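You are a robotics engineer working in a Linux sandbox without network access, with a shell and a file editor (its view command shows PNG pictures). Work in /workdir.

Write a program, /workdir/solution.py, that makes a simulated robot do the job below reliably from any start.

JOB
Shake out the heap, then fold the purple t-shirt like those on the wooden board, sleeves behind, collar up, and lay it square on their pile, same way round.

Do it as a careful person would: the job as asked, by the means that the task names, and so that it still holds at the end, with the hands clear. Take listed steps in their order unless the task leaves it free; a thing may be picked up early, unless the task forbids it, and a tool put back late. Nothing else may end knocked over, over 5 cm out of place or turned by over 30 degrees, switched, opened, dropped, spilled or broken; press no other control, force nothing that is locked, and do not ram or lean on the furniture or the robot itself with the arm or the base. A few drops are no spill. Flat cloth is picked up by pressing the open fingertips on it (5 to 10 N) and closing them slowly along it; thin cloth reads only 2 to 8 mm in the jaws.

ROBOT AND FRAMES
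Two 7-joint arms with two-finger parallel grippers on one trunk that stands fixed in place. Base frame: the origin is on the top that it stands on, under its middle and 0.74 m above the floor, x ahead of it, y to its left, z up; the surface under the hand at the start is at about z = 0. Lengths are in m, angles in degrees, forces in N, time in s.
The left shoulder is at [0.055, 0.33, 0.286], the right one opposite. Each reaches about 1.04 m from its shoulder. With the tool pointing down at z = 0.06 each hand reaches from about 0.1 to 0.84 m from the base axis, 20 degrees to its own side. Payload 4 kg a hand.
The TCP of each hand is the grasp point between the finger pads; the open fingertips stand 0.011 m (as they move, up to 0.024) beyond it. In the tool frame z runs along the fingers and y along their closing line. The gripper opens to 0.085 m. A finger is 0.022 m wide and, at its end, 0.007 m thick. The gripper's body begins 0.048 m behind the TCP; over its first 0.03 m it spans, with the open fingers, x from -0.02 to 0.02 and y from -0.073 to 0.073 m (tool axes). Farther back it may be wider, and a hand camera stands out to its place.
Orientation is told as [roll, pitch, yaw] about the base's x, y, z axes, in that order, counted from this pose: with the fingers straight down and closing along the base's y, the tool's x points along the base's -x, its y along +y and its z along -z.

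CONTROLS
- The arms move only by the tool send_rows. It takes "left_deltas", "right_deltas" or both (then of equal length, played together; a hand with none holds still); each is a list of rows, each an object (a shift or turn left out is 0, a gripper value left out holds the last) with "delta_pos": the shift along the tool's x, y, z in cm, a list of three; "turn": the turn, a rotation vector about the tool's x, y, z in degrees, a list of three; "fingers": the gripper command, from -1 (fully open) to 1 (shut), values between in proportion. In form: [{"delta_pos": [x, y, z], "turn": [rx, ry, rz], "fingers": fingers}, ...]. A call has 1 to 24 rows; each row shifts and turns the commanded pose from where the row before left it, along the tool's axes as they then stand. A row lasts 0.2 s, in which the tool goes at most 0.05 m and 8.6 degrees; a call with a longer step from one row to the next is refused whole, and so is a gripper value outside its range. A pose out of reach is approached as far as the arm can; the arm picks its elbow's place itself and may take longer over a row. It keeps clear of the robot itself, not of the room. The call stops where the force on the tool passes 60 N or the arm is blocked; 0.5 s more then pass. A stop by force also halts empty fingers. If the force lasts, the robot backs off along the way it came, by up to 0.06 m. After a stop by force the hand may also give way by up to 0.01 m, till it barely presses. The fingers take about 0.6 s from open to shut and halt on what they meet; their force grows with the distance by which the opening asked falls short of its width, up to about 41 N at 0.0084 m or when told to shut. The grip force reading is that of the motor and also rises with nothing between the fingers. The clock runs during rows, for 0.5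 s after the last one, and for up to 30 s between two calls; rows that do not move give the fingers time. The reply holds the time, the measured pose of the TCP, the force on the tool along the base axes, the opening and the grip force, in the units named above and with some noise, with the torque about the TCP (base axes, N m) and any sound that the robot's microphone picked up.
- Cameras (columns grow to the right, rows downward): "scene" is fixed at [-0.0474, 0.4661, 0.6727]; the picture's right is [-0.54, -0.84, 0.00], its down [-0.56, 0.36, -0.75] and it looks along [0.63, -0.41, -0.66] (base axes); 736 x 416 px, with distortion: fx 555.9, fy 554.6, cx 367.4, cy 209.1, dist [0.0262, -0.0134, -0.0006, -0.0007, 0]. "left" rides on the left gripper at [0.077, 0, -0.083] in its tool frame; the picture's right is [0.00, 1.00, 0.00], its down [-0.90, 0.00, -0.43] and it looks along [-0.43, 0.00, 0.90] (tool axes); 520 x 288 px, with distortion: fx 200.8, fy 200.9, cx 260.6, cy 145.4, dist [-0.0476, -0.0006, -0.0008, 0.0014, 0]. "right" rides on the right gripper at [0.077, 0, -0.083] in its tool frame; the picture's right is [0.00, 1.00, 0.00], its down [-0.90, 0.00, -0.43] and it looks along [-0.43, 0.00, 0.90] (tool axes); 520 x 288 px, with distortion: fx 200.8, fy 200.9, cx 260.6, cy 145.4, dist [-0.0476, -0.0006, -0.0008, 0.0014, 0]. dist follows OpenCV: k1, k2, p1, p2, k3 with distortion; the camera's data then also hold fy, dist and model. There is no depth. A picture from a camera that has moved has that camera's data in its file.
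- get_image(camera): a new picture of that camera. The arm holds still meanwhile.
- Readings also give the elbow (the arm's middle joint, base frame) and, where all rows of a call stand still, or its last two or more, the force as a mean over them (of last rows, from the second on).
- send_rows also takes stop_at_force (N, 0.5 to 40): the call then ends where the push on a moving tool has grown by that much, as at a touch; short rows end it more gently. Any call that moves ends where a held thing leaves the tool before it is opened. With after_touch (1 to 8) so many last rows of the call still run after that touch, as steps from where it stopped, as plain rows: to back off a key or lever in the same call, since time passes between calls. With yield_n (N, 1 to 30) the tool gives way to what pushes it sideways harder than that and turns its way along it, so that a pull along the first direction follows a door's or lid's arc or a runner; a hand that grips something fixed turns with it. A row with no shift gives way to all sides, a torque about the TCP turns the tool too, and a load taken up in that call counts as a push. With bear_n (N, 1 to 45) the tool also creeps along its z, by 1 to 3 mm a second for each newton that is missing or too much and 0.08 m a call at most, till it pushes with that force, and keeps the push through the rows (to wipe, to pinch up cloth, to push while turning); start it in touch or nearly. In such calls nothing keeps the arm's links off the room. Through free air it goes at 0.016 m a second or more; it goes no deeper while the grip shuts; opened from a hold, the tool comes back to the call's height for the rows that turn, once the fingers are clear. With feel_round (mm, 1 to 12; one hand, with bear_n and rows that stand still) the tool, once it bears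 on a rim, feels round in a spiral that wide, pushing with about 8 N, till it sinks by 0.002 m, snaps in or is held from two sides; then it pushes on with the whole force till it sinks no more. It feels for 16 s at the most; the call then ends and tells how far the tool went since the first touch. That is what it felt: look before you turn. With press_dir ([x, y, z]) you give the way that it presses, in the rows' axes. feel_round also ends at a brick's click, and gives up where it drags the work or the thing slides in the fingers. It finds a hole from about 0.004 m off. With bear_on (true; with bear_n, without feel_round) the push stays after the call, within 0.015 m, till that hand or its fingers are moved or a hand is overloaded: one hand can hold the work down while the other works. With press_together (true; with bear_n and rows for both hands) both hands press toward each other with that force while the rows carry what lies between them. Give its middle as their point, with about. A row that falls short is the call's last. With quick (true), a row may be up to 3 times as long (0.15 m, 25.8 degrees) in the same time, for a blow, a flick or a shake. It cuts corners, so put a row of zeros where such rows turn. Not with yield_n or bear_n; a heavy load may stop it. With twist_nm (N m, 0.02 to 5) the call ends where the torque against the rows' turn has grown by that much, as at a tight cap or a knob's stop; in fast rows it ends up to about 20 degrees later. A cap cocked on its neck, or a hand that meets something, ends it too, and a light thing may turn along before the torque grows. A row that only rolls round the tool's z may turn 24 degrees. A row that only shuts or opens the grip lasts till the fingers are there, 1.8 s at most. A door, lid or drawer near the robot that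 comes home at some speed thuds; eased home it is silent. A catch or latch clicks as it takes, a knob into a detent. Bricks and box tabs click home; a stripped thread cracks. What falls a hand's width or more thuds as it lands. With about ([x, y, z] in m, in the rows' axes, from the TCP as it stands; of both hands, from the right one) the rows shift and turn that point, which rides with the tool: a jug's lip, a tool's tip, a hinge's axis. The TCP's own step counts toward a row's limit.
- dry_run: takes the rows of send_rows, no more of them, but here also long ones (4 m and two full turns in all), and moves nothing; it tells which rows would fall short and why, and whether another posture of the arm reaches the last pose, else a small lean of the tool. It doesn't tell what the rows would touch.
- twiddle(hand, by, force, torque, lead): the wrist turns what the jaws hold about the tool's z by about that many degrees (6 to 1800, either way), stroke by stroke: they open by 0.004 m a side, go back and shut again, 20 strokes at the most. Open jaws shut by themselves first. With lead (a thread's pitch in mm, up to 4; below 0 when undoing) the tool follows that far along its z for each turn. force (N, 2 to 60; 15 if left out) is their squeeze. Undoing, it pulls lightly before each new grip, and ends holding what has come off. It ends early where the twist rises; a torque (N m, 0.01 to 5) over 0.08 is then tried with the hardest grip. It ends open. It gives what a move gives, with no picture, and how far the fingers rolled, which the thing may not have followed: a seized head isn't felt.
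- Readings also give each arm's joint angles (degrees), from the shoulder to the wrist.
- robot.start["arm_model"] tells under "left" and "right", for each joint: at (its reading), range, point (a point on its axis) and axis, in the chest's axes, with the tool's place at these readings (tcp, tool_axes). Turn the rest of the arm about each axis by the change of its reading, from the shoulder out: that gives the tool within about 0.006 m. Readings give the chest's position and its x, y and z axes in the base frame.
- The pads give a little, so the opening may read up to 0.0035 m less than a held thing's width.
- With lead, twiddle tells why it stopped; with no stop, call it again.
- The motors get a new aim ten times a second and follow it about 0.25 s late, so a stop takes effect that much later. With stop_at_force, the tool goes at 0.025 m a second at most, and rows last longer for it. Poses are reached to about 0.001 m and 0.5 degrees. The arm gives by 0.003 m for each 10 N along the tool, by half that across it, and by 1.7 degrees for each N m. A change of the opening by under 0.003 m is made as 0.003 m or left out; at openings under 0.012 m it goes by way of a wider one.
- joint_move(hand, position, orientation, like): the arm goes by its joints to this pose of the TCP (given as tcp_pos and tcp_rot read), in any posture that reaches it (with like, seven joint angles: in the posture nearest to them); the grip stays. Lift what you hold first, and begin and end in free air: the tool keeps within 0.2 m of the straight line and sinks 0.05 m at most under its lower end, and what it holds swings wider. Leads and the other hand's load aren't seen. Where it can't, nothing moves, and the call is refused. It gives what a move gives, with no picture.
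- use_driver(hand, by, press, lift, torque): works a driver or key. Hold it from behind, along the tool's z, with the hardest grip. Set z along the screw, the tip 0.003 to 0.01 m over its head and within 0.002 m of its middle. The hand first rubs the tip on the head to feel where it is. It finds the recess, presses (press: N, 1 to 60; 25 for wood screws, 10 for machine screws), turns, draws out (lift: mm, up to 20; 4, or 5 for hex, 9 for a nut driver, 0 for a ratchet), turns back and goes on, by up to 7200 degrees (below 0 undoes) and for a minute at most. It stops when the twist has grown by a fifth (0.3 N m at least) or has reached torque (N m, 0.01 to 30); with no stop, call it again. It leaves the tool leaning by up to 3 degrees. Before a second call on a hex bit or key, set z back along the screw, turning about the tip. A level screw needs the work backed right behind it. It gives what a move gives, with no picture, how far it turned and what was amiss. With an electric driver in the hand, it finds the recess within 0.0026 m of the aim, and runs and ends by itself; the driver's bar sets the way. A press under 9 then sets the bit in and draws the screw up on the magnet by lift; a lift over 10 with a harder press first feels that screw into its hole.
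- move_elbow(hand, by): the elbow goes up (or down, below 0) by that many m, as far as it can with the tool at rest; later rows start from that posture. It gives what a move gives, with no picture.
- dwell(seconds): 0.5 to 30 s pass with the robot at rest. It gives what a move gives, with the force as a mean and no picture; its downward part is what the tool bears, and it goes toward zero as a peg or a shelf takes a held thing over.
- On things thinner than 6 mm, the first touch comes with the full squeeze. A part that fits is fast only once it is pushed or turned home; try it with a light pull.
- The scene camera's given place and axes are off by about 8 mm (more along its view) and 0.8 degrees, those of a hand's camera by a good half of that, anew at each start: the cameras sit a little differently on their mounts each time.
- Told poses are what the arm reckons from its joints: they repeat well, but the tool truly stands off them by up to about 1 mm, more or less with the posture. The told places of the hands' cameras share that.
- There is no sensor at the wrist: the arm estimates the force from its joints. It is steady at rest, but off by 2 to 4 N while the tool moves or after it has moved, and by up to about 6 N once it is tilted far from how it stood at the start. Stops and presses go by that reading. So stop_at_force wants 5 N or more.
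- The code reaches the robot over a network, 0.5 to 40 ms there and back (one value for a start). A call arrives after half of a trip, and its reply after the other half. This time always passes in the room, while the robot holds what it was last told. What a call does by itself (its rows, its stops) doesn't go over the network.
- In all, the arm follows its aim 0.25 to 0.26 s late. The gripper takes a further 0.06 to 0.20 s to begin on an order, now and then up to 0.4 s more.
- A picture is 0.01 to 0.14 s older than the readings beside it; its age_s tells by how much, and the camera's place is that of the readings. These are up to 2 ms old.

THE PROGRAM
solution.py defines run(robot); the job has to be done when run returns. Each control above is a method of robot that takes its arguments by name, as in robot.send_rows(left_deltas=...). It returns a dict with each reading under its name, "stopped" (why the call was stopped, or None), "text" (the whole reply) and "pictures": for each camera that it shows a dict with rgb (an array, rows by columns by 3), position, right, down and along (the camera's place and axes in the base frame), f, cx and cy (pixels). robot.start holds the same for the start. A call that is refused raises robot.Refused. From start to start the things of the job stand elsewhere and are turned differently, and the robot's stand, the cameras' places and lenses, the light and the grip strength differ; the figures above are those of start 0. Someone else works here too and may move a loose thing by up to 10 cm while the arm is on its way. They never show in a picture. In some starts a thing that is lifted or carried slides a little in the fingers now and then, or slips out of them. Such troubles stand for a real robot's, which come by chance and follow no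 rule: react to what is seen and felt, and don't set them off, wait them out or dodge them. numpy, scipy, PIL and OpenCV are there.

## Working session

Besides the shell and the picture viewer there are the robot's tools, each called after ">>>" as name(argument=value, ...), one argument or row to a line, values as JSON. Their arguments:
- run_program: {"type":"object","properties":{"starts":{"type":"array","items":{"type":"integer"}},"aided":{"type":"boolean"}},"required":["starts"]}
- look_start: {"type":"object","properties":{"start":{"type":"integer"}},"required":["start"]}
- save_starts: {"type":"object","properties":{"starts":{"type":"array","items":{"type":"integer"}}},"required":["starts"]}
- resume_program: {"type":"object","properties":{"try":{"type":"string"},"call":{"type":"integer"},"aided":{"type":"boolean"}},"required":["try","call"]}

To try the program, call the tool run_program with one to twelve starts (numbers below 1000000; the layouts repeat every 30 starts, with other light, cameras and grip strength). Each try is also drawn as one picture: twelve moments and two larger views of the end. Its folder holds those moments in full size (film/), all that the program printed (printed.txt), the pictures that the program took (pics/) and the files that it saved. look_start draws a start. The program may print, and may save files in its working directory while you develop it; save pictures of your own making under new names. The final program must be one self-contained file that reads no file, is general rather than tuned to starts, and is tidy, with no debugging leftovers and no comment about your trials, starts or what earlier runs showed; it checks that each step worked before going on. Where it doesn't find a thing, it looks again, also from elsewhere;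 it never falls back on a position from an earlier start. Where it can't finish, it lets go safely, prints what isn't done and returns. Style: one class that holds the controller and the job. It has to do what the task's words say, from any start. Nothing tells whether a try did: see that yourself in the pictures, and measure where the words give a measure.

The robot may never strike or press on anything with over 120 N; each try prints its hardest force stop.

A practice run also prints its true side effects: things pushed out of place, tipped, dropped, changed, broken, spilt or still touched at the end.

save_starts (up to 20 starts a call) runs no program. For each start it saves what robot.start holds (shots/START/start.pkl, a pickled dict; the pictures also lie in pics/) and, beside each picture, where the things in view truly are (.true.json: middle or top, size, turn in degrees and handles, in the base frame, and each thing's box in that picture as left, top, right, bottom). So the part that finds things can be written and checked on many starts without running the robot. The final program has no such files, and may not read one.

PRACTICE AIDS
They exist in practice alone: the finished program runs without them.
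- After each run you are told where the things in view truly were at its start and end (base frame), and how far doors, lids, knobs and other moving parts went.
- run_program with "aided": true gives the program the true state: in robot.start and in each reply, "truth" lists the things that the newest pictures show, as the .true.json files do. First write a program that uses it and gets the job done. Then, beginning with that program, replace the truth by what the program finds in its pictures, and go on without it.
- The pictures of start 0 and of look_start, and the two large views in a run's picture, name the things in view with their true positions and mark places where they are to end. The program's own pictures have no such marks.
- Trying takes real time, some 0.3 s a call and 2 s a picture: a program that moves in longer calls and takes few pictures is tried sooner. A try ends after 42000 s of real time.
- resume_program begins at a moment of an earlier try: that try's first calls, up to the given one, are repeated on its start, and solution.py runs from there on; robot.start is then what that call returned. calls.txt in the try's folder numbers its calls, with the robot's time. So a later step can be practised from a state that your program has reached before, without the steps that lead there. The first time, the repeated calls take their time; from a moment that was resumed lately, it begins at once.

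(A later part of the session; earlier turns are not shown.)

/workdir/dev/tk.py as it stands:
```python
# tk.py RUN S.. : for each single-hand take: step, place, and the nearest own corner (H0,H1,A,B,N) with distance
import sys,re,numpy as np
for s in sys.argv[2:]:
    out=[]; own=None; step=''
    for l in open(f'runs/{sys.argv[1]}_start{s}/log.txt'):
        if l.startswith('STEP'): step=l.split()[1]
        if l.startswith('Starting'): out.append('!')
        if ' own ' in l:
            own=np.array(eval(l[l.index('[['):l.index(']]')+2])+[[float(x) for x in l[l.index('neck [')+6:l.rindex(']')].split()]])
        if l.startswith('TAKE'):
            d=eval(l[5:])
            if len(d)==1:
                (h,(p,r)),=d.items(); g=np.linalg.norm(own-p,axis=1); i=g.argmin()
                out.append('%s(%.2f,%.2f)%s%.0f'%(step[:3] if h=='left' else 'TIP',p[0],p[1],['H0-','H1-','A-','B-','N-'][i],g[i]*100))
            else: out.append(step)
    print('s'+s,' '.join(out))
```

```bash
cd /workdir && cat src/30_see.py src/90_run.py; cat dev/b.sh dev/j.py dev/dbg.py
```

```text
    # ---------------------------------------------------------------- vision

    def mount_error(self, hand):
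        """How far a hand's camera sits off its told place, from where it sees the open fingers."""
        picture, (tip, R) = self.robot.start["pictures"][hand], self.pose(hand)
        shade = np.log(cv2.GaussianBlur(picture["rgb"].max(2).astype(np.float32), (0, 0), 1) + 10)

        def rim(grown):
            half, end = 0.011 + grown, -0.013 + grown
            points = [(x, 0.0436, z) for x in (-half, half) for z in np.linspace(-0.046, -0.017, 8)]
            points += [(x, 0.0436, end) for x in np.linspace(-0.006, 0.006, 8)]
            points += [(0.011, y, end) for y in np.linspace(0.0445, 0.049, 4)]
            return tip + np.vstack([points, np.multiply(points, [1, -1, 1])]) @ R.T

        axes, error = np.array([picture[k] for k in ("right", "down", "along")]), np.zeros(3)
        for step, n in ((0.002, 9), (0.0004, 5)):
            trials = error + step * np.mgrid[-n:n + 1, -n:n + 1, -n:n + 1].reshape(3, -1).T
            outside, inside = (sample(picture, shade, rim(grown) - (trials @ axes)[:, None])
                               for grown in (0.0012, -0.0012))
            error = trials[np.nansum(np.clip(outside - inside, -0.3, 0.3), 1).argmax()]
        return error

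    def free_pixels(self, hand):
        """The pixels of a hand's camera that the open fingers do not cover."""
        picture, (tip, R) = self.picture(hand, self.robot.start), self.pose(hand)
        ways = rays(picture, np.dstack(np.indices(picture["rgb"].shape[:2])[::-1])) @ R
        origin, free = (picture["position"] - tip) @ R, True
        for x in np.linspace(-0.012, 0.02, 9):
            _, y, z = np.moveaxis(origin + ways * (x - origin[0]) / np.minimum(ways[..., :1], -1e-3), 2, 0)
            finger = (z < -0.011 - 5 * below(0.012, x)) & (abs(y) > 0.041) & (abs(y) < 0.049 - 0.3 * z)
            free &= ~finger & (z > -0.07)
        return free

    def picture(self, hand, reply=None):
        """A picture of a hand's camera, with the camera's true place and its axes in the table's frame."""
        picture = (reply or self.robot.get_image(camera=hand))["pictures"][hand]
        axes = {k: self.to_table @ picture[k] for k in ("right", "down", "along")}
        position = self.to_table @ picture["position"] + self.mount_errors[hand] @ list(axes.values())
        return {**picture, **axes, "position": position, "hand": hand}

    def find_corner(self):
        """The table's frame and the walls, from where the wood's colour ends in two lines."""
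        pictures = [self.picture(hand, self.robot.start) for hand in HANDS]
        warmth = []
        for picture in pictures:
            rgb = cv2.GaussianBlur(picture["rgb"].astype(np.float32), (0, 0), 1) + 2
            hidden = ndimage.binary_dilation(purple(picture) | (rgb.max(2) < 55), iterations=4)
            warmth.append(np.where(hidden, np.nan, np.log(rgb[..., 0] / rgb[..., 2])))
        across, along = np.arange(0.25, 0.9, 0.002), np.arange(-0.35, 0.9, 0.006)
        found = []
        for angle in np.arange(33.0, 58.0):
            axes, edges = turn(angle * UP), []
            for normal, side in (axes[:2], axes[1::-1]):
                points = across[:, None, None] * normal + along[:, None] * side
                maps = [sample(p, w, points) for p, w in zip(pictures, warmth)]
                drop = sum(np.clip(np.nan_to_num(m[:-6] - m[6:]), -0.15, 0.15).sum(1) for m in maps)
                edges.append((drop.max(), across[3 + drop.argmax()]))
            found.append((edges[0][0] + edges[1][0], angle, edges[0][1], edges[1][1]))
        _, angle, *walls = max(found)
        return turn(angle * UP), np.array(walls)

    def shape(self, pictures, colour=purple, z=0.003, area=WORK_SIDE):
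        """The largest patch of a colour, seen as lying at a height within an area, or None.
        Where pictures overlap, the nearer camera counts."""
        low, high = area[0], np.minimum(area[1], self.walls)
        x, y = np.meshgrid(np.arange(low[0], high[0], CELL), np.arange(low[1], high[1], CELL))
        places = np.dstack([x, y, np.full_like(x, z)])
        layers = [np.dstack([colour(p), p["rgb"][..., 1], self.free[p["hand"]]]) for p in pictures]
        votes, green, voters = np.moveaxis(sum(
            np.nan_to_num(sample(p, values * values[..., 2:], places))
            / np.linalg.norm(places - p["position"], axis=2, keepdims=True) ** 8
            for p, values in zip(pictures, layers)), 2, 0)
        coloured, green = ndimage.gaussian_filter(votes / (voters + 1e-6), 1) > 0.5, green / (voters + 1e-6)
        labels, count = ndimage.label(cv2.morphologyEx(coloured.astype(np.uint8), cv2.MORPH_CLOSE, disc(0.008)))
        sizes = np.bincount(labels.ravel())[1:]
        if count == 0 or sizes.max() * CELL ** 2 < 0.002:
            return None
        mask = ndimage.binary_fill_holes(labels == sizes.argmax() + 1)
        cells = max(cv2.findContours(mask.astype(np.uint8), cv2.RETR_EXTERNAL, cv2.CHAIN_APPROX_NONE)[0],
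                    key=len)[::-1, 0]
        line = ndimage.gaussian_filter1d(places[cells[:, 1], cells[:, 0]], 1.5, axis=0, mode="wrap")
        line = resampled(np.vstack([line, line[:1]]), CELL)
        hidden = ndimage.binary_dilation(voters == 0, iterations=3, border_value=1)
        i, j = np.round((line[:, :2] - low) / CELL).astype(int).T
        pale = ~coloured & ~hidden & (green > np.median(green[mask]))
        return Shape(places[mask], line, ~hidden[j, i], places[pale & ndimage.binary_erosion(mask, iterations=10)])

    def seen_close(self, hand, place, shape):
        """A place on the shirt, set right by what the hand sees of the outline from just above it."""
        close = self.shape([self.picture(hand)], z=shape.line[0, 2], area=(place[:2] - 0.15, place[:2] + 0.15))
        near = close and close.line[close.plain & (np.linalg.norm(close.line - place, axis=1) < 0.07)]
        if close and len(near) > 15:
            shifts = 0.0015 * np.mgrid[-13:14, -13:14, 0:1].reshape(3, -1).T
            gaps = np.minimum(KDTree(shape.line).query(near - shifts[:, None])[0], 0.01).mean(1)
            best = (gaps + 0.04 * np.linalg.norm(shifts, axis=1)).argmin()
            if gaps[best] < 0.007:
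                return place + shifts[best]
        raise Miss("the shirt is not where it was seen")

    @staticmethod
    def bends(shape, reach):
        """At each point of an outline: how far it turns within reach, and the way out of the shape."""
        n = int(reach / CELL)
        before = unit(shape.line - np.roll(shape.line, n, 0))
        after = unit(np.roll(shape.line, -n, 0) - shape.line)
        angle = np.degrees(np.arctan2(np.cross(before, after)[:, 2], (before * after).sum(1)))
        return angle, -left_of(unit(before + after))

    def find_hem(self, shape):
        """The corners, each with its way out, of a near straight edge toward the robot that is as
        long as the hem; or None."""
        angle, outward = self.bends(shape, 0.04)
        a, b = ((shape.line @ toward(way) + angle / 4000).argmax() for way in (183, 272))
        edge = np.roll(shape.line, -a, 0)[:(b - a) % len(angle) + 1] - shape.line[a]
        if (0.39 < np.linalg.norm(edge[-1]) < 0.51 and np.abs(edge @ left_of(unit(edge[-1]))).max() < 0.065
                and all(35 < angle[i] < 130 and shape.plain[i] for i in (a, b))):
            return [(shape.line[i], outward[i]) for i in (a, b)]
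        return None

    @staticmethod
    def edge(shape, p, way):
        """Where a line from p leaves a shape for good."""
        spokes = shape.line - p
        near = np.abs(spokes @ left_of(way)) < 0.012
        if not near.any():
            raise Setback("the shirt does not lie as it was laid")
        return p + way * (spokes[near] @ way).max()

    @staticmethod
    def find_print(shape, up):
        """The middle of the print across the shirt's chest and its way up (near to up), or None."""
        if len(shape.marks) * CELL ** 2 < 0.0025:
            return None
        across = np.linalg.eigh(np.cov(shape.marks.T))[1][:, -1]
        return at(shape.marks.mean(0), 0), left_of(across) * np.sign(left_of(across) @ up)

    def find_tip(self, shape, way=None):
        """The end that sticks out most (or farthest one way), and its way out."""
        angle, outward = self.bends(shape, 0.05)
        spokes = shape.line - shape.cells.mean(0)
        score = angle / 4000 + (np.linalg.norm(spokes, axis=1) if way is None else spokes @ way)
        i = np.where(shape.plain & (shape.line[:, :2] < self.walls - 0.05).all(1), score, -9).argmax()
        return shape.line[i], outward[i]

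    @staticmethod
    def measure_packet(shape):
        """The rectangle round a folded shirt; the collar is at the end whose corners are cut off."""
        line = shape.line
        axes = [toward(a) for a in np.arange(0, 180, 0.25)]
        up = min(axes, key=lambda u: np.ptp(line @ u) * np.ptp(line @ left_of(u)) * (1 + 0.01 * np.ptp(line @ left_of(u))))
        along, across = line @ up, line @ left_of(up)
        middle = up * (along.max() + along.min()) / 2 + left_of(up) * (across.max() + across.min()) / 2
        if (shape.cells.mean(0) - middle - 0.002 * X) @ up > 0:
            up = -up
        return Packet(at(middle, line[0, 2]), up, np.ptp(along), np.ptp(across))



def run(robot):
    ShirtFolder(robot).work()
#!/bin/bash
# b.sh            -> final solution ; b.sh dev/eN.py -> dev build
cd /workdir
if [ $# -eq 0 ]; then cat src/*.py > solution.py; else cat src/[0-8]*.py dev/dbg.py "$@" > solution.py; fi
python3 -c "import ast;ast.parse(open('solution.py').read())"
class Job(Dev):
    def snap(s):
        if not FAKE: s.robot.get_image(camera='scene')
    def shake(s,*a,**k):
        super().shake(*a,**k); s.snap()
    def take(s,spots,*a,**k):
        print('TAKE',{h:(p.round(3).tolist(),round(r)) for h,(p,r) in spots.items()}); super().take(spots,*a,**k)
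    def seen_close(s,h,p,sh):
        r=super().seen_close(h,p,sh); print('CLOSE',h,(r-p)[:2]); return r
    def plan(s,*a,**k):
        super().plan(*a,**k)
        if _os.environ.get('V'):
            for i in np.cumsum(s.route[2])-1: print('     ',s.route[0][i].round().astype(int))
    def play(s,*a,**k):
        super().play(*a,**k)
        if not FAKE and s.holders:
            if s.aim['left'][0][1]<-.1: s.picture('left'); s.picture('right')
            elif k.get('ease'): s.snap()
    def judge(s,faults,c):
        print('HALF' if 'half' in c else 'FINAL',np.round(faults,2)); s.leeway=s.lee(c); super().judge(faults,c)
    def lee(s,c): return s.leeway
    def fetch(s,*a): print('STEP fetch'); return super().fetch(*a)
    def feel(s,*a):
        r=super().feel(*a); print('FELT',r); return r
    def find_print(s,sh,up):
        r=super().find_print(sh,up)
        if r: print('PRINT',r[0],round(azimuth(r[1]),1),'area %.4f'%(len(sh.marks)*CELL**2),np.sqrt(np.abs(np.linalg.eigvalsh(np.cov(sh.marks.T))))[1:].round(4))
        return r
    def find_pile(s):
        r=super().find_pile(); print('PILE',r.middle,azimuth(r.up),r.length,r.width); return r
    def hang_by_tip(s): print('STEP tip'); return super().hang_by_tip()
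    def spread_by_end(s,w,*a): print('STEP diag' if w[1]>0 else 'STEP ab'); return super().spread_by_end(w,*a)
    def lay_by_hem(s): print('STEP hem'); return super().lay_by_hem()
    def fold_in_half(s): print('STEP turn'); return super().fold_in_half()
    def fold_onto_pile(s,*a): print('STEP carry'); return super().fold_onto_pile(*a)
    def inspect(s,*a): print('STEP look'); return super().inspect(*a)
    def put_down(s,*a): print('STEP down'); return super().put_down(*a)
if FAKE:
    class Job(Job):
        def holds(s,h,l=0): return True
        def picture(s,h,reply=None): return super().picture(h,reply) if reply else None
        def shape(s,*a,**k): return Shape((s.to_table@s.robot.truth[0]['centre'])[None],None,np.ones(3),None)
        def seen_close(s,h,p,sh): return p
        def find_tip(s,sh,way=None):
            if way is None: return s.to_table@s.robot.truth[0]['own_corners'][2],toward(-10)
            return (V(.2,.31,0),toward(165)) if way[1]>0 else (V(.19,min(s.walls[1]-.27,.33),0),toward(175))
        def find_hem(s,sh):
            s.hems=getattr(s,'hems',0)+1
            if s.hems<=int(_os.environ.get('NOHEM',0)): return None
            return [(at(g.p,0)+.012*k*toward(225),toward(228-45*k)) for k,g in zip((1,-1),s.spread(.195+np.clip(0.7*(s.walls.sum()-.98),0,.04),.46,0).values())]
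        def find_print(s,sh,up): return None if s.aim['right'][0][2]>.08 and s.aim['right'][0][0]>.3 and not getattr(s,'laid',0) else (s.lane(s.walls[0]-.13,0),X)
        def lay_by_hem(s): super().lay_by_hem(); s.laid=1
        def edge(s,sh,p,w): return p+.235*w
        def measure_half(s,l): return Packet(s.lane(max(s.walls[0]-.43,.085)+.15,0),X,.36,FOLDED_WIDTH)
        def inspect(s,pile):
            print('STEP look'); s.look_behind(pile.middle,purple,0); s.look(WHOLE_VIEW); s.look_behind(s.behind(),purple,0); f=s.find_tip
            s.find_tip=lambda *a:(pile.middle-.18*pile.up+.14*left_of(pile.up),toward(135)); s.holds=lambda h,l=0:h=='left'; s.feel=lambda h,o:s.aim[h][0]-.03*UP
            s.fetch(1); s.survey()
        def measure_packet(s,sh):
            L=layout(s.robot); pc,pa=pile_of(L) if L in _PILES else (V(-.05,s.walls[1]-.96,.047),(L*7)%35-15)
            return Packet(pc,toward(pa),.35,.28)




# ---- dev harness
FAKE=bool(__import__('os').environ.get('FAKE'))
import time as _time, json as _json, pickle as _pickle
np.set_printoptions(precision=3,suppress=True,linewidth=200)
_ARM={'arm_model': {'left': {'at': [-94.68, -24.51, -62.26, 112.91, -21.89, 79.83, -141.24], 'range': [[-175.0, 175.0], [-126.0, 126.0], [-175.0, 175.0], [2.0, 145.0], [-175.0, 175.0], [-117.0, 117.0], [-175.0, 175.0]], 'point': [[0.06, 0.33, -0.1283], [0.0546, 0.3296, 0.0], [0.0554, 0.2421, 0.1915], [0.0659, 0.1502, 0.3806], [0.2293, 0.2738, 0.3415], [0.3107, 0.339, 0.3228], [0.3108, 0.3389, 0.1553]], 'axis': [[0.0, 0.0, -1.0], [-0.9967, -0.0816, 0.0], [0.0338, -0.4134, 0.9099], [-0.5297, 0.7646, 0.3671], [0.7675, 0.6163, -0.1763], [-0.6261, 0.7798, 0.0002], [0.0001, 0.0003, -1.0]], 'slides': [False, False, False, False, False, False, False], 'tcp': [0.3108, 0.3389, 0.0133], 'tool_axes':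 [[-1.0, -0.0001, -0.0001], [-0.0001, 1.0, 0.0003], [0.0001, 0.0003, -1.0]]}, 'right': {'at': [51.75, 26.92, 0.88, 74.52, -0.41, 78.53, 129.1], 'range': [[-175.0, 175.0], [-126.0, 126.0], [-175.0, 175.0], [2.0, 145.0], [-175.0, 175.0], [-117.0, 117.0], [-175.0, 175.0]], 'point': [[0.06, -0.33, -0.1283], [0.0642, -0.3333, 0.0], [0.1282, -0.2625, 0.1876], [0.1822, -0.1837, 0.3752], [0.3061, -0.0211, 0.3338], [0.3715, 0.0595, 0.3127], [0.3714, 0.0597, 0.1453]], 'axis': [[0.0, 0.0, 1.0], [-0.7853, 0.6191, 0.0], [-0.2803, -0.3556, -0.8916], [-0.7768, 0.6297, -0.0069], [-0.6183, -0.7605, 0.1984], [-0.7759, 0.6308, 0.0001], [-0.0002, -0.0004, 1.0]], 'slides': [False, False, False, False, False, False, False], 'tcp': [0.3714, 0.0598, 0.0032], 'tool_axes': [[-1.0, 0.0003, -0.0002], [0.0003, 1.0, 0.0004], [0.0002, 0.0004, -1.0]]}}, 'chest axes': [[1.0, -0.0002, 0.0], [0.0002, 1.0, 0.0], [0.0, 0.0, 1.0]], 'chest position': [0.0, -0.0, 0.286]}
class Rob:
    def __init__(s,r,n0=0):
        s.r=r; s.Refused=r.Refused; s.start=dict(r.start); s.n=n0; s.t0=_time.time(); s.job=None; s.truth=r.start.get('truth'); s.quiet=False
        if 'arm_model' not in s.start or s.start['time_s']>0: s.start.update(_ARM)
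    def __getattr__(s,name):
        def f(**kw):
            L=getattr(s.r,name)(**kw); s.n+=1; j=s.job; T=j.to_table if j else np.eye(3)
            if name=='get_image':
                s.truth=L.get('truth') or s.truth; msg=''
                for t in L.get('truth') or []:
                    if 'own_corners' in t: msg=f"own {(np.array(t['own_corners'])@T.T).round(3).tolist()} neck {(T@t['neck']).round(3)} open {t['lies_open']}\nTRUE "+_json.dumps(dict(c=(np.array(t['corners'])@T.T).round(4).tolist(),m=(T@t['centre']).round(4).tolist(),top=t['top_z']))
                    if 'pink' in t['name']: s.pink=t
                print(f"#{s.n} pic {kw['camera']}",msg); return L
            hs=[h for h in HANDS if h+'_deltas' in kw or kw.get('hand')==h]
            ex=' '.join(l for l in L['text'].split('\n') if 'reach' in l or 'sound' in l or 'heard' in l)
            if not s.quiet or ex or L['stopped']: print(f"#{s.n} t{L['time_s']} rt{_time.time()-s.t0:.0f} {name[:4]}",*[f"{h[0]}{T@L[h+'_tcp_pos']} q{np.round(L[h+'_joint angles']).astype(int).tolist()} Fz{L[h+'_wrist_force'][2]} w{L[h+'_grip_width']}" for h in hs],L['stopped'] or '',ex)
            return L
        return f
class Dev(ShirtFolder):
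    def __init__(s,robot,walls=None,n0=0):
        s.fixed=walls; r=Rob(robot,n0); super().__init__(r); r.job=s
    def find_corner(s):
        if s.fixed is not None: return turn(45*UP),np.array(s.fixed)
        T,w=super().find_corner(); print('walls',w,azimuth(T[:,0])); return T,w
    def plan(s,*a,**k):
        t=_time.process_time(); s.tried=[]
        try: return super().plan(*a,**k)
        finally:
            b=min(s.tried,key=lambda r:(max(r[0],r[3]),r[1])); s.flaws=b[2]
            print('  plan flaw %.2f cost %.0f tries %d'%(b[0],b[1],len(s.tried)),f'in {_time.process_time()-t:.1f}s',why(s) if b[0]>.75 else '')
            if b[3]>.67: print('NOTE twisted %.0f'%(b[3]*150))
    def path_terms(s,Q,t):
        r=super().path_terms(Q,t); s.stash=r[1][0],r[0][0]; return r
    def sim(s,h,q,poses):
        q=q[None]
        for p,R in poses:
            for _ in range(2):
                tip,tool,_,J=s.forward(h,q); e=np.hstack([p-tip,np.radians(turn_of(R@tool.transpose(0,2,1)))])
                q=q+np.degrees(np.linalg.pinv(J[0].T)@e[0])
        return q[0]
    def send(s,rows,*a,**k):
        pred={}
        for h,r in rows.items():
            kn=[s.aim[h]]+list(r); pred[h]=s.sim(h,s.joints(h),[(a_[0]+(b[0]-a_[0])*t,turn(turn_of(b[1]@a_[1].T)*t)@a_[1]) for a_,b in zip(kn,kn[1:]) for t in (.25,.5,.75,1)])
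        ok=super().send(rows,*a,**k)
        for h in rows:
            d=s.joints(h)-pred[h]
            if np.abs(d).max()>3: print('  ctrl off',h,d.round())
        return ok
    def refine(s,Q,t,slip=12.):
        r=super().refine(Q,t,slip)
        if slip<12: print('  mended %.2f'%r[2])
        else: s.tried.append((r[2],r[1],s.stash,np.clip(np.abs(r[0][-1,[2,9]]).max()/150,.6,.9)))
        return r
    def true(s):
        t=[t for t in s.robot.truth if 'own_corners' in t][0]
        return np.array(t['own_corners'])@s.to_table.T,s.to_table@t['neck'],s.to_table@t['centre']
V=lambda *a:np.array(a,float)

import sys as _sys, traceback as _tb, os as _os
def run(robot):
    if not _os.environ.get('FAKE'): _sys.stdout=open('log.txt','w',buffering=1)
    try: exp(robot)
    except Exception as e:
        print(''.join(_tb.format_exception(e)[-4:])); _sys.__stdout__.write('ERR %r\n'%e)
_LAY={0.311:0,0.3567:1,0.2557:2,0.2924:3,0.2492:4,0.3289:5,0.4042:6,0.307:7,0.2041:8,0.2354:9,0.2643:10,0.2322:11,0.3621:12,0.2457:13,0.2537:14,0.2822:15,0.2154:16,0.2437:17,0.3123:18,0.2339:19}
def layout(robot): return _LAY[min(_LAY,key=lambda k:abs(k-robot.start['left_tcp_pos'][0]))]
_PILES={0:(-.323,-.239,-115),1:(-.23,-.138,-120),2:(-.381,-.341,-141),5:(-.264,-.25,-141),6:(-.229,-.127,-124),7:(-.307,-.239,-128),8:(-.381,-.271,-125),9:(-.398,-.305,-144),10:(-.334,-.318,-122),17:(-.392,-.324,-134),3:(-.413,-.376,-136)}
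def pile_of(L):
    x,y,a=_PILES[L]; return turn(45*UP)@V(x,y,.047),a+135.
def why(c):
    fl,fa=c.flaws; k=fl[2:].argmax()+2; n=(fa.shape[1]-70)//2
    names=['p']*3+['R']*6+['rwall']*19+['lwall']*19+['post']*19+['table']*18+['self']*10+['lim']*7+['nat']*2+['q6']+['floor']*19+['up']+['sing']*3+['q4']
    names=['L'+x for x in names]+['R'+x for x in names]+['arms']*19+['col']*30+['brush']*20+['span','slope','Ltwy','Ltwz','Rtwy','Rtwz']
    o=np.argsort(-np.abs(fa[k]))[:4]; return f'knot {k//3}/{len(fl)//3} '+' '.join(f'{names[i]}{i-names.index(names[i])}:{fa[k,i]:.1f}' for i in o)
```

```bash
cd /workdir && cat dev/e15.py dev/e18.py dev/e20.py dev/fin.py dev/ed.py dev/sum.sh dev/f.sh dev/keep.sh; ls keep/023_start33 keep/023_start33/* | head -30
```

```text
ROUNDS=1
def exp(robot):
    Job(robot).work()


ROUNDS=4
SLACK=list(PILE_LAY); TAUT=PILE_LAY[:3]+[(-.16,.22,-3,.002,45),(-.06,.145,0,.002,30),(-.018,.08,0,.002,25),PILE_LAY[-1]]
class Job(Job):
    laid_n=0
    def lee(s,c): return 2.2 if 'half' in c else (0 if s.laid_n<2 else 99)
    def fold_onto_pile(s):
        taut=(layout(s.robot)+s.laid_n)%2; PILE_LAY[:]=TAUT if taut else SLACK; print('FINAL','taut' if taut else 'slack')
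        r=super().fold_onto_pile(); s.laid_n+=1; return r
    def hang_by_tip(s):
        if s.reading['time_s']>370: raise TimeoutError
        super().hang_by_tip()
def exp(robot):
    try: Job(robot).work()
    except TimeoutError: print('Not done: time')


ROUNDS=2
BASE=list(PILE_LAY)
VAR=[(0,0,-7),(.016,0,-7),(0,4,-7),(0,4,-2),(.016,0,-2),(.01,-3,-7)]
def variant(a,sl,k):
    return [((o[0]+a*wa,o[1],o[2]),sk*k/-7,sl*ws,t1,t2) for (o,sk,_,t1,t2),wa,ws in zip(BASE,(1,1,1,.5,.2,0),(1,1,1,.5,0,0))]
class Job(Job):
    def lee(s,c): return 2.2 if 'half' in c else 99
    def across_pile(s,*a):
        s.v=(getattr(s,'v',layout(s.robot))+1)%len(VAR); PILE_LAY[:]=variant(*VAR[s.v]); return super().across_pile(*a)
    def lay_on_pile(s,span,end,up):
        if not FAKE: print('PINK',_json.dumps(s.robot.pink))
        for i in range(len(VAR)):
            if i:
                lift=[s.ridge(span,end+frame(UP,up)@o,azimuth(up),.02,sl,(-sl,0)) for o,sl in (((0,-.13,.2),45),((0,-.12,.4),55),((-.02,-.07,.53),70))]
                try: s.insist(s.plan,lift+s.across_pile(span,end,up))
                except Miss: continue
                Dev.play(s,3,speed=.2,ease=.4)
            Dev.play(s,1,speed=.15,ease=.4); s.reading=s.robot.dwell(seconds=1)
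            Dev.play(s,2,speed=.15,ease=.4); Dev.play(s,speed=.15,ease=.4)
            print('LAID',s.v); s.picture('left')
    def sides(s,p):
        for off in ((.1,-.2,.2),):
            try: s.go({'right':Goal(*looking(p.middle+off,p.middle,UP),.03,20,10,7,0.,True)},openings={'right':FULL_OPENING}); s.picture('right')
            except Setback as e: print(e)
    def inspect(s,p):
        print('STEP look')
        if FAKE: s.look_behind(p.middle,purple,0)
        else: Dev.inspect(s,p)
        for side in (1,-1):
            q=p.middle-.15*p.up+side*.085*left_of(p.up)
            try:
                s.go(*[{'right':Goal(q+z*UP,down(azimuth(p.up)+180),.002,15,1,20,0.,f)} for z,f in ((.1,True),(.05,False))],flips=('right',),openings={'right':.06})
                R=s.aim['right'][1]; s.send({'right':[(q+z*UP,R) for z in np.linspace(.04,-.004,6)]},stop_at_force=7); s.reading=s.robot.dwell(seconds=1)
                s.move({'right':[(q+.1*UP,R)]})
            except Setback as e: print('pat',e)
        print('STEP pat')
        if not FAKE: Dev.inspect(s,p)
        s.sides(p)
def exp(robot):
    Job(robot).work()
# fin.py RUN S... : final packets in the pile's frame (collar up) with the pile's outline -> pics/t.png
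import sys,os,re,subprocess; sys.path.insert(0,'/workdir/dev')
from see import *
run=sys.argv[1]; ims=[]; res=float(os.environ.get('RES',.0013)); n=int(os.environ.get('C',4))
for s in sys.argv[2:]:
    files=[f for f in sorted(glob.glob(f'runs/{run}_start{s}/pics/*.png')) if '/000_' not in f]; step=''; last=None; pf=None; shots=[]
    for l in open(f'runs/{run}_start{s}/log.txt'):
        if l.startswith('STEP'): step=l.split()[1]
        if re.match(r'#\d+ pic',l) and files:
            last=files.pop(0)
            if step=='look' and 'right' in last and pf: shots.append((pf,last)); pf=None
        if l.startswith('PILE'): pf=last
    for pf,f in shots:
        c=job(f); ps=c.shape([pic(pf)],pink,PILE_TOP,PILE_SIDE); pile=c.measure_packet(ps); p=pic(f); sh=c.shape([p],purple,PILE_TOP+.006,PILE_SIDE)
        u,v=pile.up,left_of(pile.up); a,b=np.meshgrid(np.arange(.21,-.21,-res),np.arange(.23,-.24,-res))
        im=np.nan_to_num(sample(p,p['rgb'],at(pile.middle,PILE_TOP+.006)+a[...,None]*v+b[...,None]*u)).astype(np.uint8).copy()
        px=lambda q:(int((.21-(q-pile.middle)@v)/res),int((.23-(q-pile.middle)@u)/res))
        for q in ps.line[::3]: cv2.circle(im,px(q),0,(255,255,0))
        al,ac=(sh.line-pile.middle)@u,(sh.line-pile.middle)@v
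        E=lambda o,w:round(1000*float((c.edge(sh,pile.middle+o,w)-pile.middle)@w))
        ch=c.find_print(sh,u); pr=''
        if ch: pr='print %+.0f %+.0f a%+.1f'%(1000*(ch[0]-pile.middle)@u,1000*(ch[0]-pile.middle)@v,azimuth(ch[1])-azimuth(u))
        print('s%-3s pile %.0fx%.0f'%(s,pile.length*1e3,pile.width*1e3),'L %.0f W %.0f'%(np.ptp(al)*1e3,np.ptp(ac)*1e3),'top',[E(k*v,u) for k in(.115,.075,0,-.075,-.115)],'bot',[E(k*v,-u) for k in(.12,0,-.12)],'lft',[E(k*u,v) for k in(.11,.03,-.06,-.15)],'rgt',[E(k*u,-v) for k in(.11,.03,-.06,-.15)],pr)
        cv2.putText(im,'s'+s,(4,14),0,.5,(255,255,255)); ims.append(im)
ims+=[ims[0]*0]*(-len(ims)%min(n,len(ims)))
Image.fromarray(np.vstack([np.hstack(ims[i:i+n]) for i in range(0,len(ims),n)])).save('/workdir/pics/t.png')
def sub(f,a,b,n=1):
    s=open(f).read(); assert a in s,(f,a); open(f,'w').write(s.replace(a,b,n))
def cut(f,start,end,new):
    s=open(f).read(); i=s.index(start); j=s.index(end,i) if end else len(s); open(f,'w').write(s[:i]+new+s[j:])
H,P,M,S,J,D='src/00_head.py','src/10_plan.py','src/20_move.py','src/30_see.py','src/40_job.py','dev/j.py'
#!/bin/bash
r=$1; shift; cd /workdir
for s in "$@"; do echo "s$s $(grep -E '^(STEP|Start|Trying|HALF|FINAL|Not|The|Trace)' runs/${r}_start$s/log.txt | sed 's/STEP /|/; s/Trying again:/?/; s/Starting over:/!/; s/; the commanded.*//; s/Not done.*/NOTDONE/; s/The shirt lies.*/DONE/; s/  */ /g' | tr '\n' ' ')"; done
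#!/bin/bash
# f.sh L... : fake-run solution.py, summary (flaw/cost of each plan; cheap plans hidden)
export OMP_NUM_THREADS=1 OPENBLAS_NUM_THREADS=1; cd /workdir
one(){ echo "L$1 $(python3 dev/fake.py $1 2>&1 | awk '/^STEP/{printf " |%s",$2} /plan flaw/{if($5>45||$3>.5){printf " %s/%s",$3,$5; if($7>1)printf "x%s",$7; if(NF>9)printf " [%s %s %s]",$11,$12,$13}} /mended/{if($2>.8)printf " m%s",$2} /^(ERR|NOTE|Start|Trying|Trace)/{printf " %s",$0}' | cut -c1-420)"; }
export -f one; printf '%s\n' "$@" | xargs -P2 -I{} bash -c 'one {}'
#!/bin/bash
cd /workdir; for d in runs/$1_start*; do k=keep/$(basename $d); mkdir -p $k; [ -d $k/pics ] || cp -al $d/pics $k/; [ -d $d/pics ] || cp -al $k/pics $d/; done
keep/023_start33:
pics

keep/023_start33/pics:
000_left.json
000_left.png
000_right.json
000_right.png
000_scene.json
000_scene.png
002_left.json
002_left.png
003_right.json
003_right.png
006_right.json
006_right.png
008_right.json
008_right.png
015_scene.json
015_scene.png
017_scene.json
017_scene.png
019_left.json
019_left.png
022_left.json
022_left.png
028_scene.json
028_scene.png
030_scene.json
030_scene.png
```

```bash
cd /workdir && dev/keep.sh 023; dev/keep.sh 025; python3 dev/fin.py 023 33 36 37 38 39 41 42 43 45 47 48 49; cat dev/see.py | head -40
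```

```text
s33  pile 351x278 L 380 W 300 top [160, 172, 160, 173, 152] bot [186, 192, 203] lft [161, 159, 165, 165] rgt [133, 133, 135, 127] print -85 +12 a-0.4
s36  pile 346x276 L 379 W 276 top [153, 166, 156, 157, 147] bot [189, 188, 208] lft [145, 145, 140, 142] rgt [127, 130, 129, 129] print -85 +7 a-4.3
s37  pile 349x279 L 365 W 303 top [171, 187, 174, 185, 174] bot [177, 173, 177] lft [146, 144, 145, 151] rgt [134, 141, 134, 152] print -64 +2 a+2.5
s38  pile 349x278 L 369 W 305 top [155, 174, 159, 167, 154] bot [171, 178, 195] lft [142, 137, 138, 143] rgt [139, 142, 145, 158] print -76 +3 a-0.1
s39  pile 355x281 L 365 W 313 top [158, 173, 158, 173, 153] bot [179, 182, 188] lft [161, 160, 157, 148] rgt [150, 149, 148, 148] print -77 +15 a+0.9
s39  pile 353x281 L 372 W 292 top [156, 173, 160, 177, 163] bot [181, 184, 190] lft [141, 139, 133, 132] rgt [151, 151, 148, 138] print -79 -2 a-0.4
s41  pile 349x278 L 352 W 292 top [161, 174, 160, 181, 164] bot [167, 165, 171] lft [155, 155, 156, 157] rgt [131, 133, 131, 133] print -65 +10 a+1.4
s41  pile 349x277 L 374 W 275 top [163, 177, 170, 189, 177] bot [172, 175, 177] lft [139, 137, 134, 138] rgt [133, 134, 134, 121] print -65 -6 a+1.2
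s42  pile 353x279 L 389 W 297 top [153, 170, 157, 165, 163] bot [191, 199, 216] lft [141, 143, 145, 152] rgt [137, 142, 144, 142] print -84 +5 a-3.0
s43  pile 350x278 L 362 W 297 top [161, 179, 164, 173, 158] bot [179, 179, 183] lft [143, 138, 137, 137] rgt [151, 149, 147, 140] print -72 +2 a-1.7
s45  pile 349x277 L 375 W 300 top [155, 167, 151, 171, 156] bot [186, 188, 203] lft [151, 153, 156, 152] rgt [140, 139, 141, 141] print -80 +2 a+0.8
s47  pile 353x282 L 357 W 296 top [164, 177, 168, 180, 164] bot [178, 174, 170] lft [151, 148, 143, 145] rgt [140, 144, 141, 144] print -77 -1 a-0.8
s48  pile 349x277 L 384 W 301 top [151, 168, 152, 168, 152] bot [183, 194, 204] lft [158, 154, 155, 154] rgt [133, 139, 143, 134] print -86 +7 a-3.4
s49  pile 354x282 L 379 W 292 top [160, 175, 161, 175, 157] bot [179, 184, 203] lft [143, 141, 138, 139] rgt [146, 148, 147, 138] print -78 +1 a-1.6
# see.py png[+png]... : draw outline + features (calibrated, fused) -> pics/t.png
import sys,os; sys.path.insert(0,'/workdir/dev')
from top import *
import glob,pickle,types
src=''.join(open(f).read() for f in sorted(glob.glob('/workdir/src/[0-8]*.py'))); exec(src,g); globals().update(g)
WALLS={0:(.495,.585),7:(.495,.585),11:(.495,.585),18:(.495,.585),1:(.495,.685),6:(.495,.685),12:(.495,.685),5:(.545,.635),10:(.545,.535),15:(.545,.535),14:(.545,.485)}
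for k in (2,3,4,13): WALLS[k]=(.545,.435)
for k in (8,9,16,17,19): WALLS[k]=(.495,.485)
_J={}
def job(f):
    n=int([x for x in f.split('/') if 'start' in x or x.isdigit()][0].split('start')[-1]); d=os.path.dirname(f)
    if d not in _J:
        c=_J[d]=ShirtFolder.__new__(ShirtFolder); c.to_table=np.eye(3); pics={h:load(f'{d}/000_{h}.png',np.eye(3)) for h in HANDS}
        c.robot=types.SimpleNamespace(start={'pictures':pics}); c.reading={h+'_grip_width':.085 for h in HANDS}
        def pose(h):
            p=pics[h]; R=frame(p['along'],-p['down'])@frame(CAMERA_ALONG,CAMERA_UP).T; return p['position']-R@CAMERA_PLACE,R
        c.pose=pose; c.mount_errors={h:c.mount_error(h) for h in HANDS}; c.free={h:c.free_pixels(h) for h in HANDS}
        if n%30 in WALLS: c.walls=np.array(WALLS[n%30])
        else: c.walls=c.find_corner()[1]
        c.to_table=T
    return _J[d]
def pic(f,w=.085):
    c=job(f); h='left' if 'left' in f else 'right'; c.reading[h+'_grip_width']=w
    return c.picture(h,{'pictures':{h:load(f,np.eye(3))}})
if __name__=='__main__':
    kw=dict(x=(-.15,.56),y=(-.2,.6),res=.002); kw.update(eval('dict(%s)'%os.environ.get('K',''))); n=int(os.environ.get('C',4)); ims=[]
    fs=sys.argv[1:]; k=int(os.environ.get('F',1)); w=float(os.environ.get('W',.085))
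    for i in range(0,len(fs),k):
        f=fs[i]; c=job(f); ps=[pic(x,w) for x in fs[i:i+k]]; im=top(ps[0],**kw)
        s=c.shape(ps) if 'z' not in kw else c.shape(ps,purple,kw['z'],PILE_SIDE)
        px=lambda q:(int((q[0]-kw['x'][0])/kw['res']),int((kw['y'][1]-q[1])/kw['res']))
        txt=f.split('/')[-3][4:].replace('start','s')+' '+f.split('/')[-1][:-4]
        if s:
            for q,ok in zip(s.line[::3],s.plain[::3]): cv2.circle(im,px(q),0,(0,255,0) if ok else (255,0,0))
            for q,o in c.find_hem(s) or []: cv2.line(im,px(q),px(q+o*.03),(255,0,0),2)
            r=c.find_print(s,X)
            if r: cv2.line(im,px(r[0]-.15*r[1]),px(r[0]+.24*r[1]),(255,255,0)); txt+=' a%.1f'%azimuth(r[1])
        if '/000_' not in f and os.path.exists(os.path.dirname(f)+'/../log.txt'):
            files=[x for x in sorted(glob.glob(os.path.dirname(f)+'/*.png')) if '/000_' not in x]; ls=[l for l in open(os.path.dirname(f)+'/../log.txt') if ' pic ' in l]
            l=ls[files.index(f)]
```

View /workdir/pics/t.png

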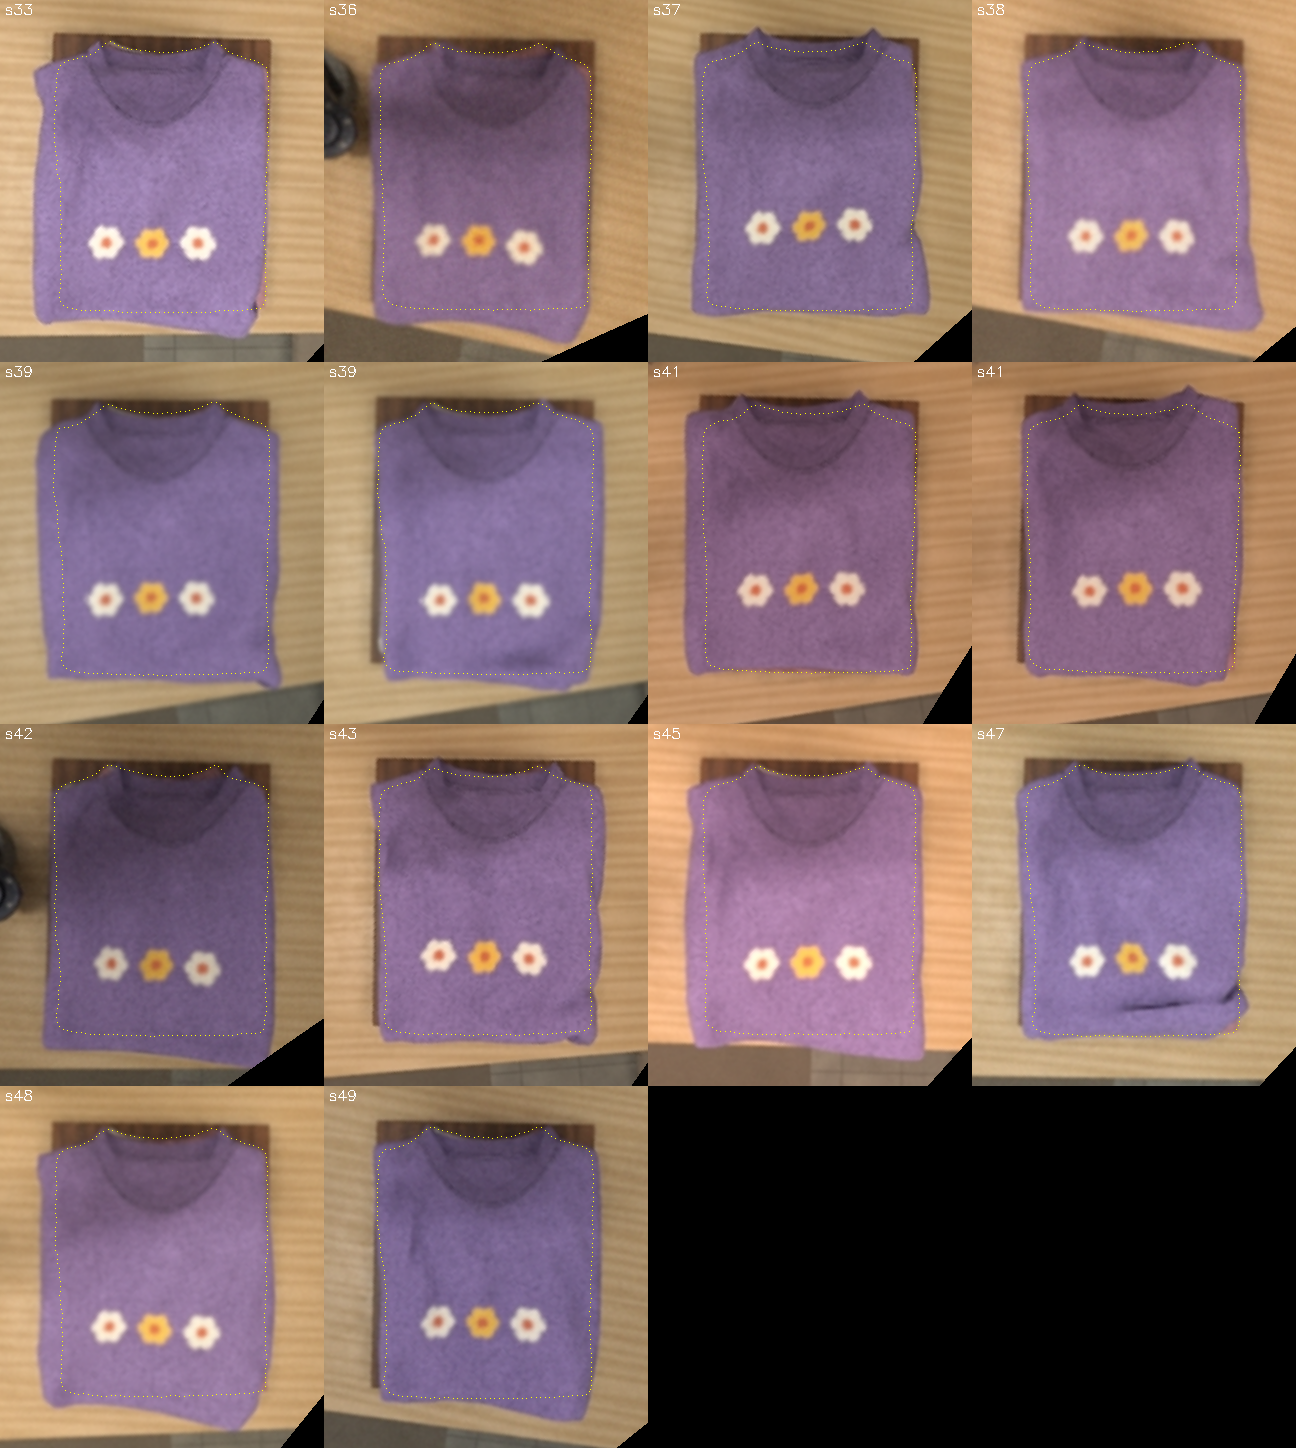

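```bash
cd /workdir && python3 dev/tk.py 023 33 36 37 38 39 41 42 43 45 47 48 49 | cut -c1-260; dev/sum.sh 023 33 36 37 38 39 41 42 43 45 47 48 49 | sed 's/.*|fetch/F/' | cut -c1-420; head -5 runs/023_start36/calls.txt
```

```text
s33 TIP(0.27,0.21)A-2 dia(0.22,0.30)H0-2 ab(0.22,0.18)B-2 hem turn carry ! fet(-0.18,-0.43)A-20 TIP(0.16,0.23)A-1 dia(0.18,0.30)H0-2 ab(0.23,0.20)B-2 hem turn turn turn !
s36 TIP(0.14,0.45)A-3 dia(0.24,0.28)H0-2 ab(0.18,0.30)B-2 hem turn carry ! fet(-0.24,-0.19)A-15 TIP(0.12,0.27)H1-3 ! TIP(0.07,0.19)B-9 ! TIP(0.07,0.33)H1-6 dia(0.26,0.14)N-11 ab(0.34,0.34)N-15
s37 TIP(0.15,0.36)A-2 dia(0.23,0.30)H0-1 ab(0.21,0.32)B-2 hem turn carry ! fet(-0.20,-0.30)A-13 TIP(0.10,0.24)H1-2 ! TIP(0.08,0.27)B-3 dia(0.20,0.33)H1-2 ab(0.21,0.33)A-3 hem !
s38 TIP(0.18,0.19)A-3 dia(0.24,0.29)H0-2 ab(0.21,0.21)B-2 hem turn carry ! fet(-0.23,-0.38)A-12 TIP(0.16,0.23)A-3 ! TIP(0.10,0.24)B-2 dia(0.28,0.30)A-1 ab(0.12,0.28)H1-3 dia(0.10,0.24)H1-2 ab(0.19,0.26)A-2 hem !
s39 TIP(0.23,0.23)A-3 dia(0.24,0.29)H0-1 ab(0.21,0.21)B-2 hem turn carry ! fet(-0.19,-0.37)A-18 TIP(0.17,0.19)A-1 dia(0.18,0.29)H0-2 ab(0.21,0.20)B-2 hem turn carry
s41 TIP(0.13,0.28)A-2 dia(0.18,0.30)H0-2 ab(0.20,0.32)B-1 hem turn carry ! fet(-0.16,-0.25)A-15 TIP(0.11,0.18)A-2 TIP(0.12,0.18)A-2 dia(0.23,0.27)H0-2 ab(0.25,0.31)B-1 hem turn carry
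s42 TIP(0.20,0.39)A-3 dia(0.20,0.33)H0-2 ab(0.19,0.31)B-1 hem turn carry ! fet(-0.22,-0.14)A-16 TIP(0.14,0.23)H1-9 dia(0.29,0.29)H0-2 dia(0.23,0.26)H0-2 dia(0.22,0.28)H0-3 !
s43 TIP(0.33,0.22)A-2 dia(0.20,0.30)H0-3 ab(0.23,0.18)B-1 hem turn carry ! fet(-0.15,-0.43)A-17 TIP(0.15,0.16)H1-1 dia(0.10,0.25)B-8 dia(0.17,0.31)N-8 ab(0.28,0.17)A-11 !
s45 TIP(0.28,0.29)A-3 dia(0.22,0.27)H0-2 ab(0.21,0.29)B-2 hem turn carry ! fet(-0.20,-0.30)A-17 TIP(0.10,0.23)H1-6 dia(0.23,0.20)H0-3 dia(0.19,0.27)H0-2 dia(0.16,0.27)H0-2 ab(0.28,0.24)H1-2 !
s47 TIP(0.17,0.28)A-2 dia(0.27,0.35)H0-1 ab(0.20,0.23)B-2 hem turn carry ! fet(-0.19,-0.40)A-17 TIP(0.15,0.18)A-2 dia(0.29,0.31)H0-2 ab(0.29,0.25)H1-8 dia(0.33,0.34)B-1 dia(0.23,0.31)H0-2 !
s48 TIP(0.25,0.33)A-2 dia(0.23,0.30)H0-2 ab(0.20,0.32)B-1 hem turn carry ! fet(-0.20,-0.24)A-14 TIP(0.13,0.25)A-7 ! TIP(0.09,0.29)B-2 dia(0.21,0.26)H1-2 ab(0.21,0.33)A-2 hem !
s49 TIP(0.18,0.31)A-2 dia(0.24,0.29)H0-2 ab(0.20,0.23)B-1 hem turn carry ! fet(-0.23,-0.42)A-17 TIP(0.18,0.20)A-3 dia(0.27,0.14)B-1 dia(0.28,0.12)B-1 dia(0.28,0.17)B-1 dia(0.27,0.17)B-1 !
F |down |diag |ab |hem |turn ? a pinch caught no cloth |turn ? a pinch caught no cloth |turn ! a pinch caught no cloth |down NOTDONE 
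F |down |diag ! the shirt is not on the table in the corner |down |tip |diag ! the shirt is not on the table in the corner |down |tip |diag |ab ? no far end of the shirt trails on the table |ab NOTDONE 
F |down |diag ! the shirt is not on the table in the corner |down |tip |diag |ab |hem |turn ! the shirt's front is not on top |down NOTDONE 
F |down |diag ! the shirt is not on the table in the corner |down |tip |diag |ab |tip |diag |ab |hem |turn ! the shirt's front is not on top |down NOTDONE 
F |down |diag |ab |hem |turn FINAL slack |carry HALF [ 0.29 1.04 -0.23 0.34] |look FINAL [-0.54 0.47 -0.12 0.43 -0.1 0.29 0.49 0.38 0.1 0.02 0.27 -0.26 -0.21 -0.05] DONE 
F |down ? the shirt is not where it was seen |tip |diag |ab |hem |turn FINAL slack |carry HALF [ 0.09 0.71 -0.35 0.13] |look FINAL [-0.18 -0.1 -0.19 -0.4 -0.34 -0.54 0.85 0.42 0.08 0.09 0.9 -0.52 0.38 0.2 ] DONE 
F |down |diag |ab ? no far end of the shirt trails on the table |ab ? no far end of the shirt trails on the table |ab |tip |diag |ab ? no far end of the shirt trails on the table |ab ? no far end of the shirt trails on the table |ab |tip |diag |ab ? no far end of the shirt trails on the table |ab ? no far end of the shirt trails on the table |ab ! the hem does not lie open |down NOTDONE 
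F |down |diag |ab ? no far end of the shirt trails on the table |ab ? no far end of the shirt trails on the table |ab |tip |diag |ab |hem ? the hem does not lie open |hem ? the hem does not lie open |hem ! the hem does not lie open |down NOTDONE 
F |down |diag |ab ? no far end of the shirt trails on the table |ab ? no far end of the shirt trails on the table |ab |tip |diag |ab ? no far end of the shirt trails on the table |ab ? no far end of the shirt trails on the table |ab |tip |diag |ab ! the hem does not lie open |down NOTDONE 
F |down |diag |ab |tip |diag |ab ? no far end of the shirt trails on the table |ab ? no far end of the shirt trails on the table |ab |tip |diag |ab ? no far end of the shirt trails on the table |ab ? no far end of the shirt trails on the table |ab ! the hem does not lie open |down NOTDONE 
F |down |diag ! the shirt is not on the table in the corner |down |tip |diag |ab |hem |turn ! the shirt's front is not on top |down NOTDONE 
F |down |diag ? a pinch caught no cloth |diag |ab ? no far end of the shirt trails on the table |ab ? no far end of the shirt trails on the table |ab |tip |diag |ab ? no far end of the shirt trails on the table |ab ? no far end of the shirt trails on the table |ab |tip |diag |ab ? no far end of the shirt trails on the table |ab ? no far end of the shirt trails on the table |ab ! the hem does not lie open |down NOTDON
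1 4.7 s send_rows
2 4.8 s get_image
3 4.8 s get_image
4 8.5 s send_rows
5 8.5 s get_image
```

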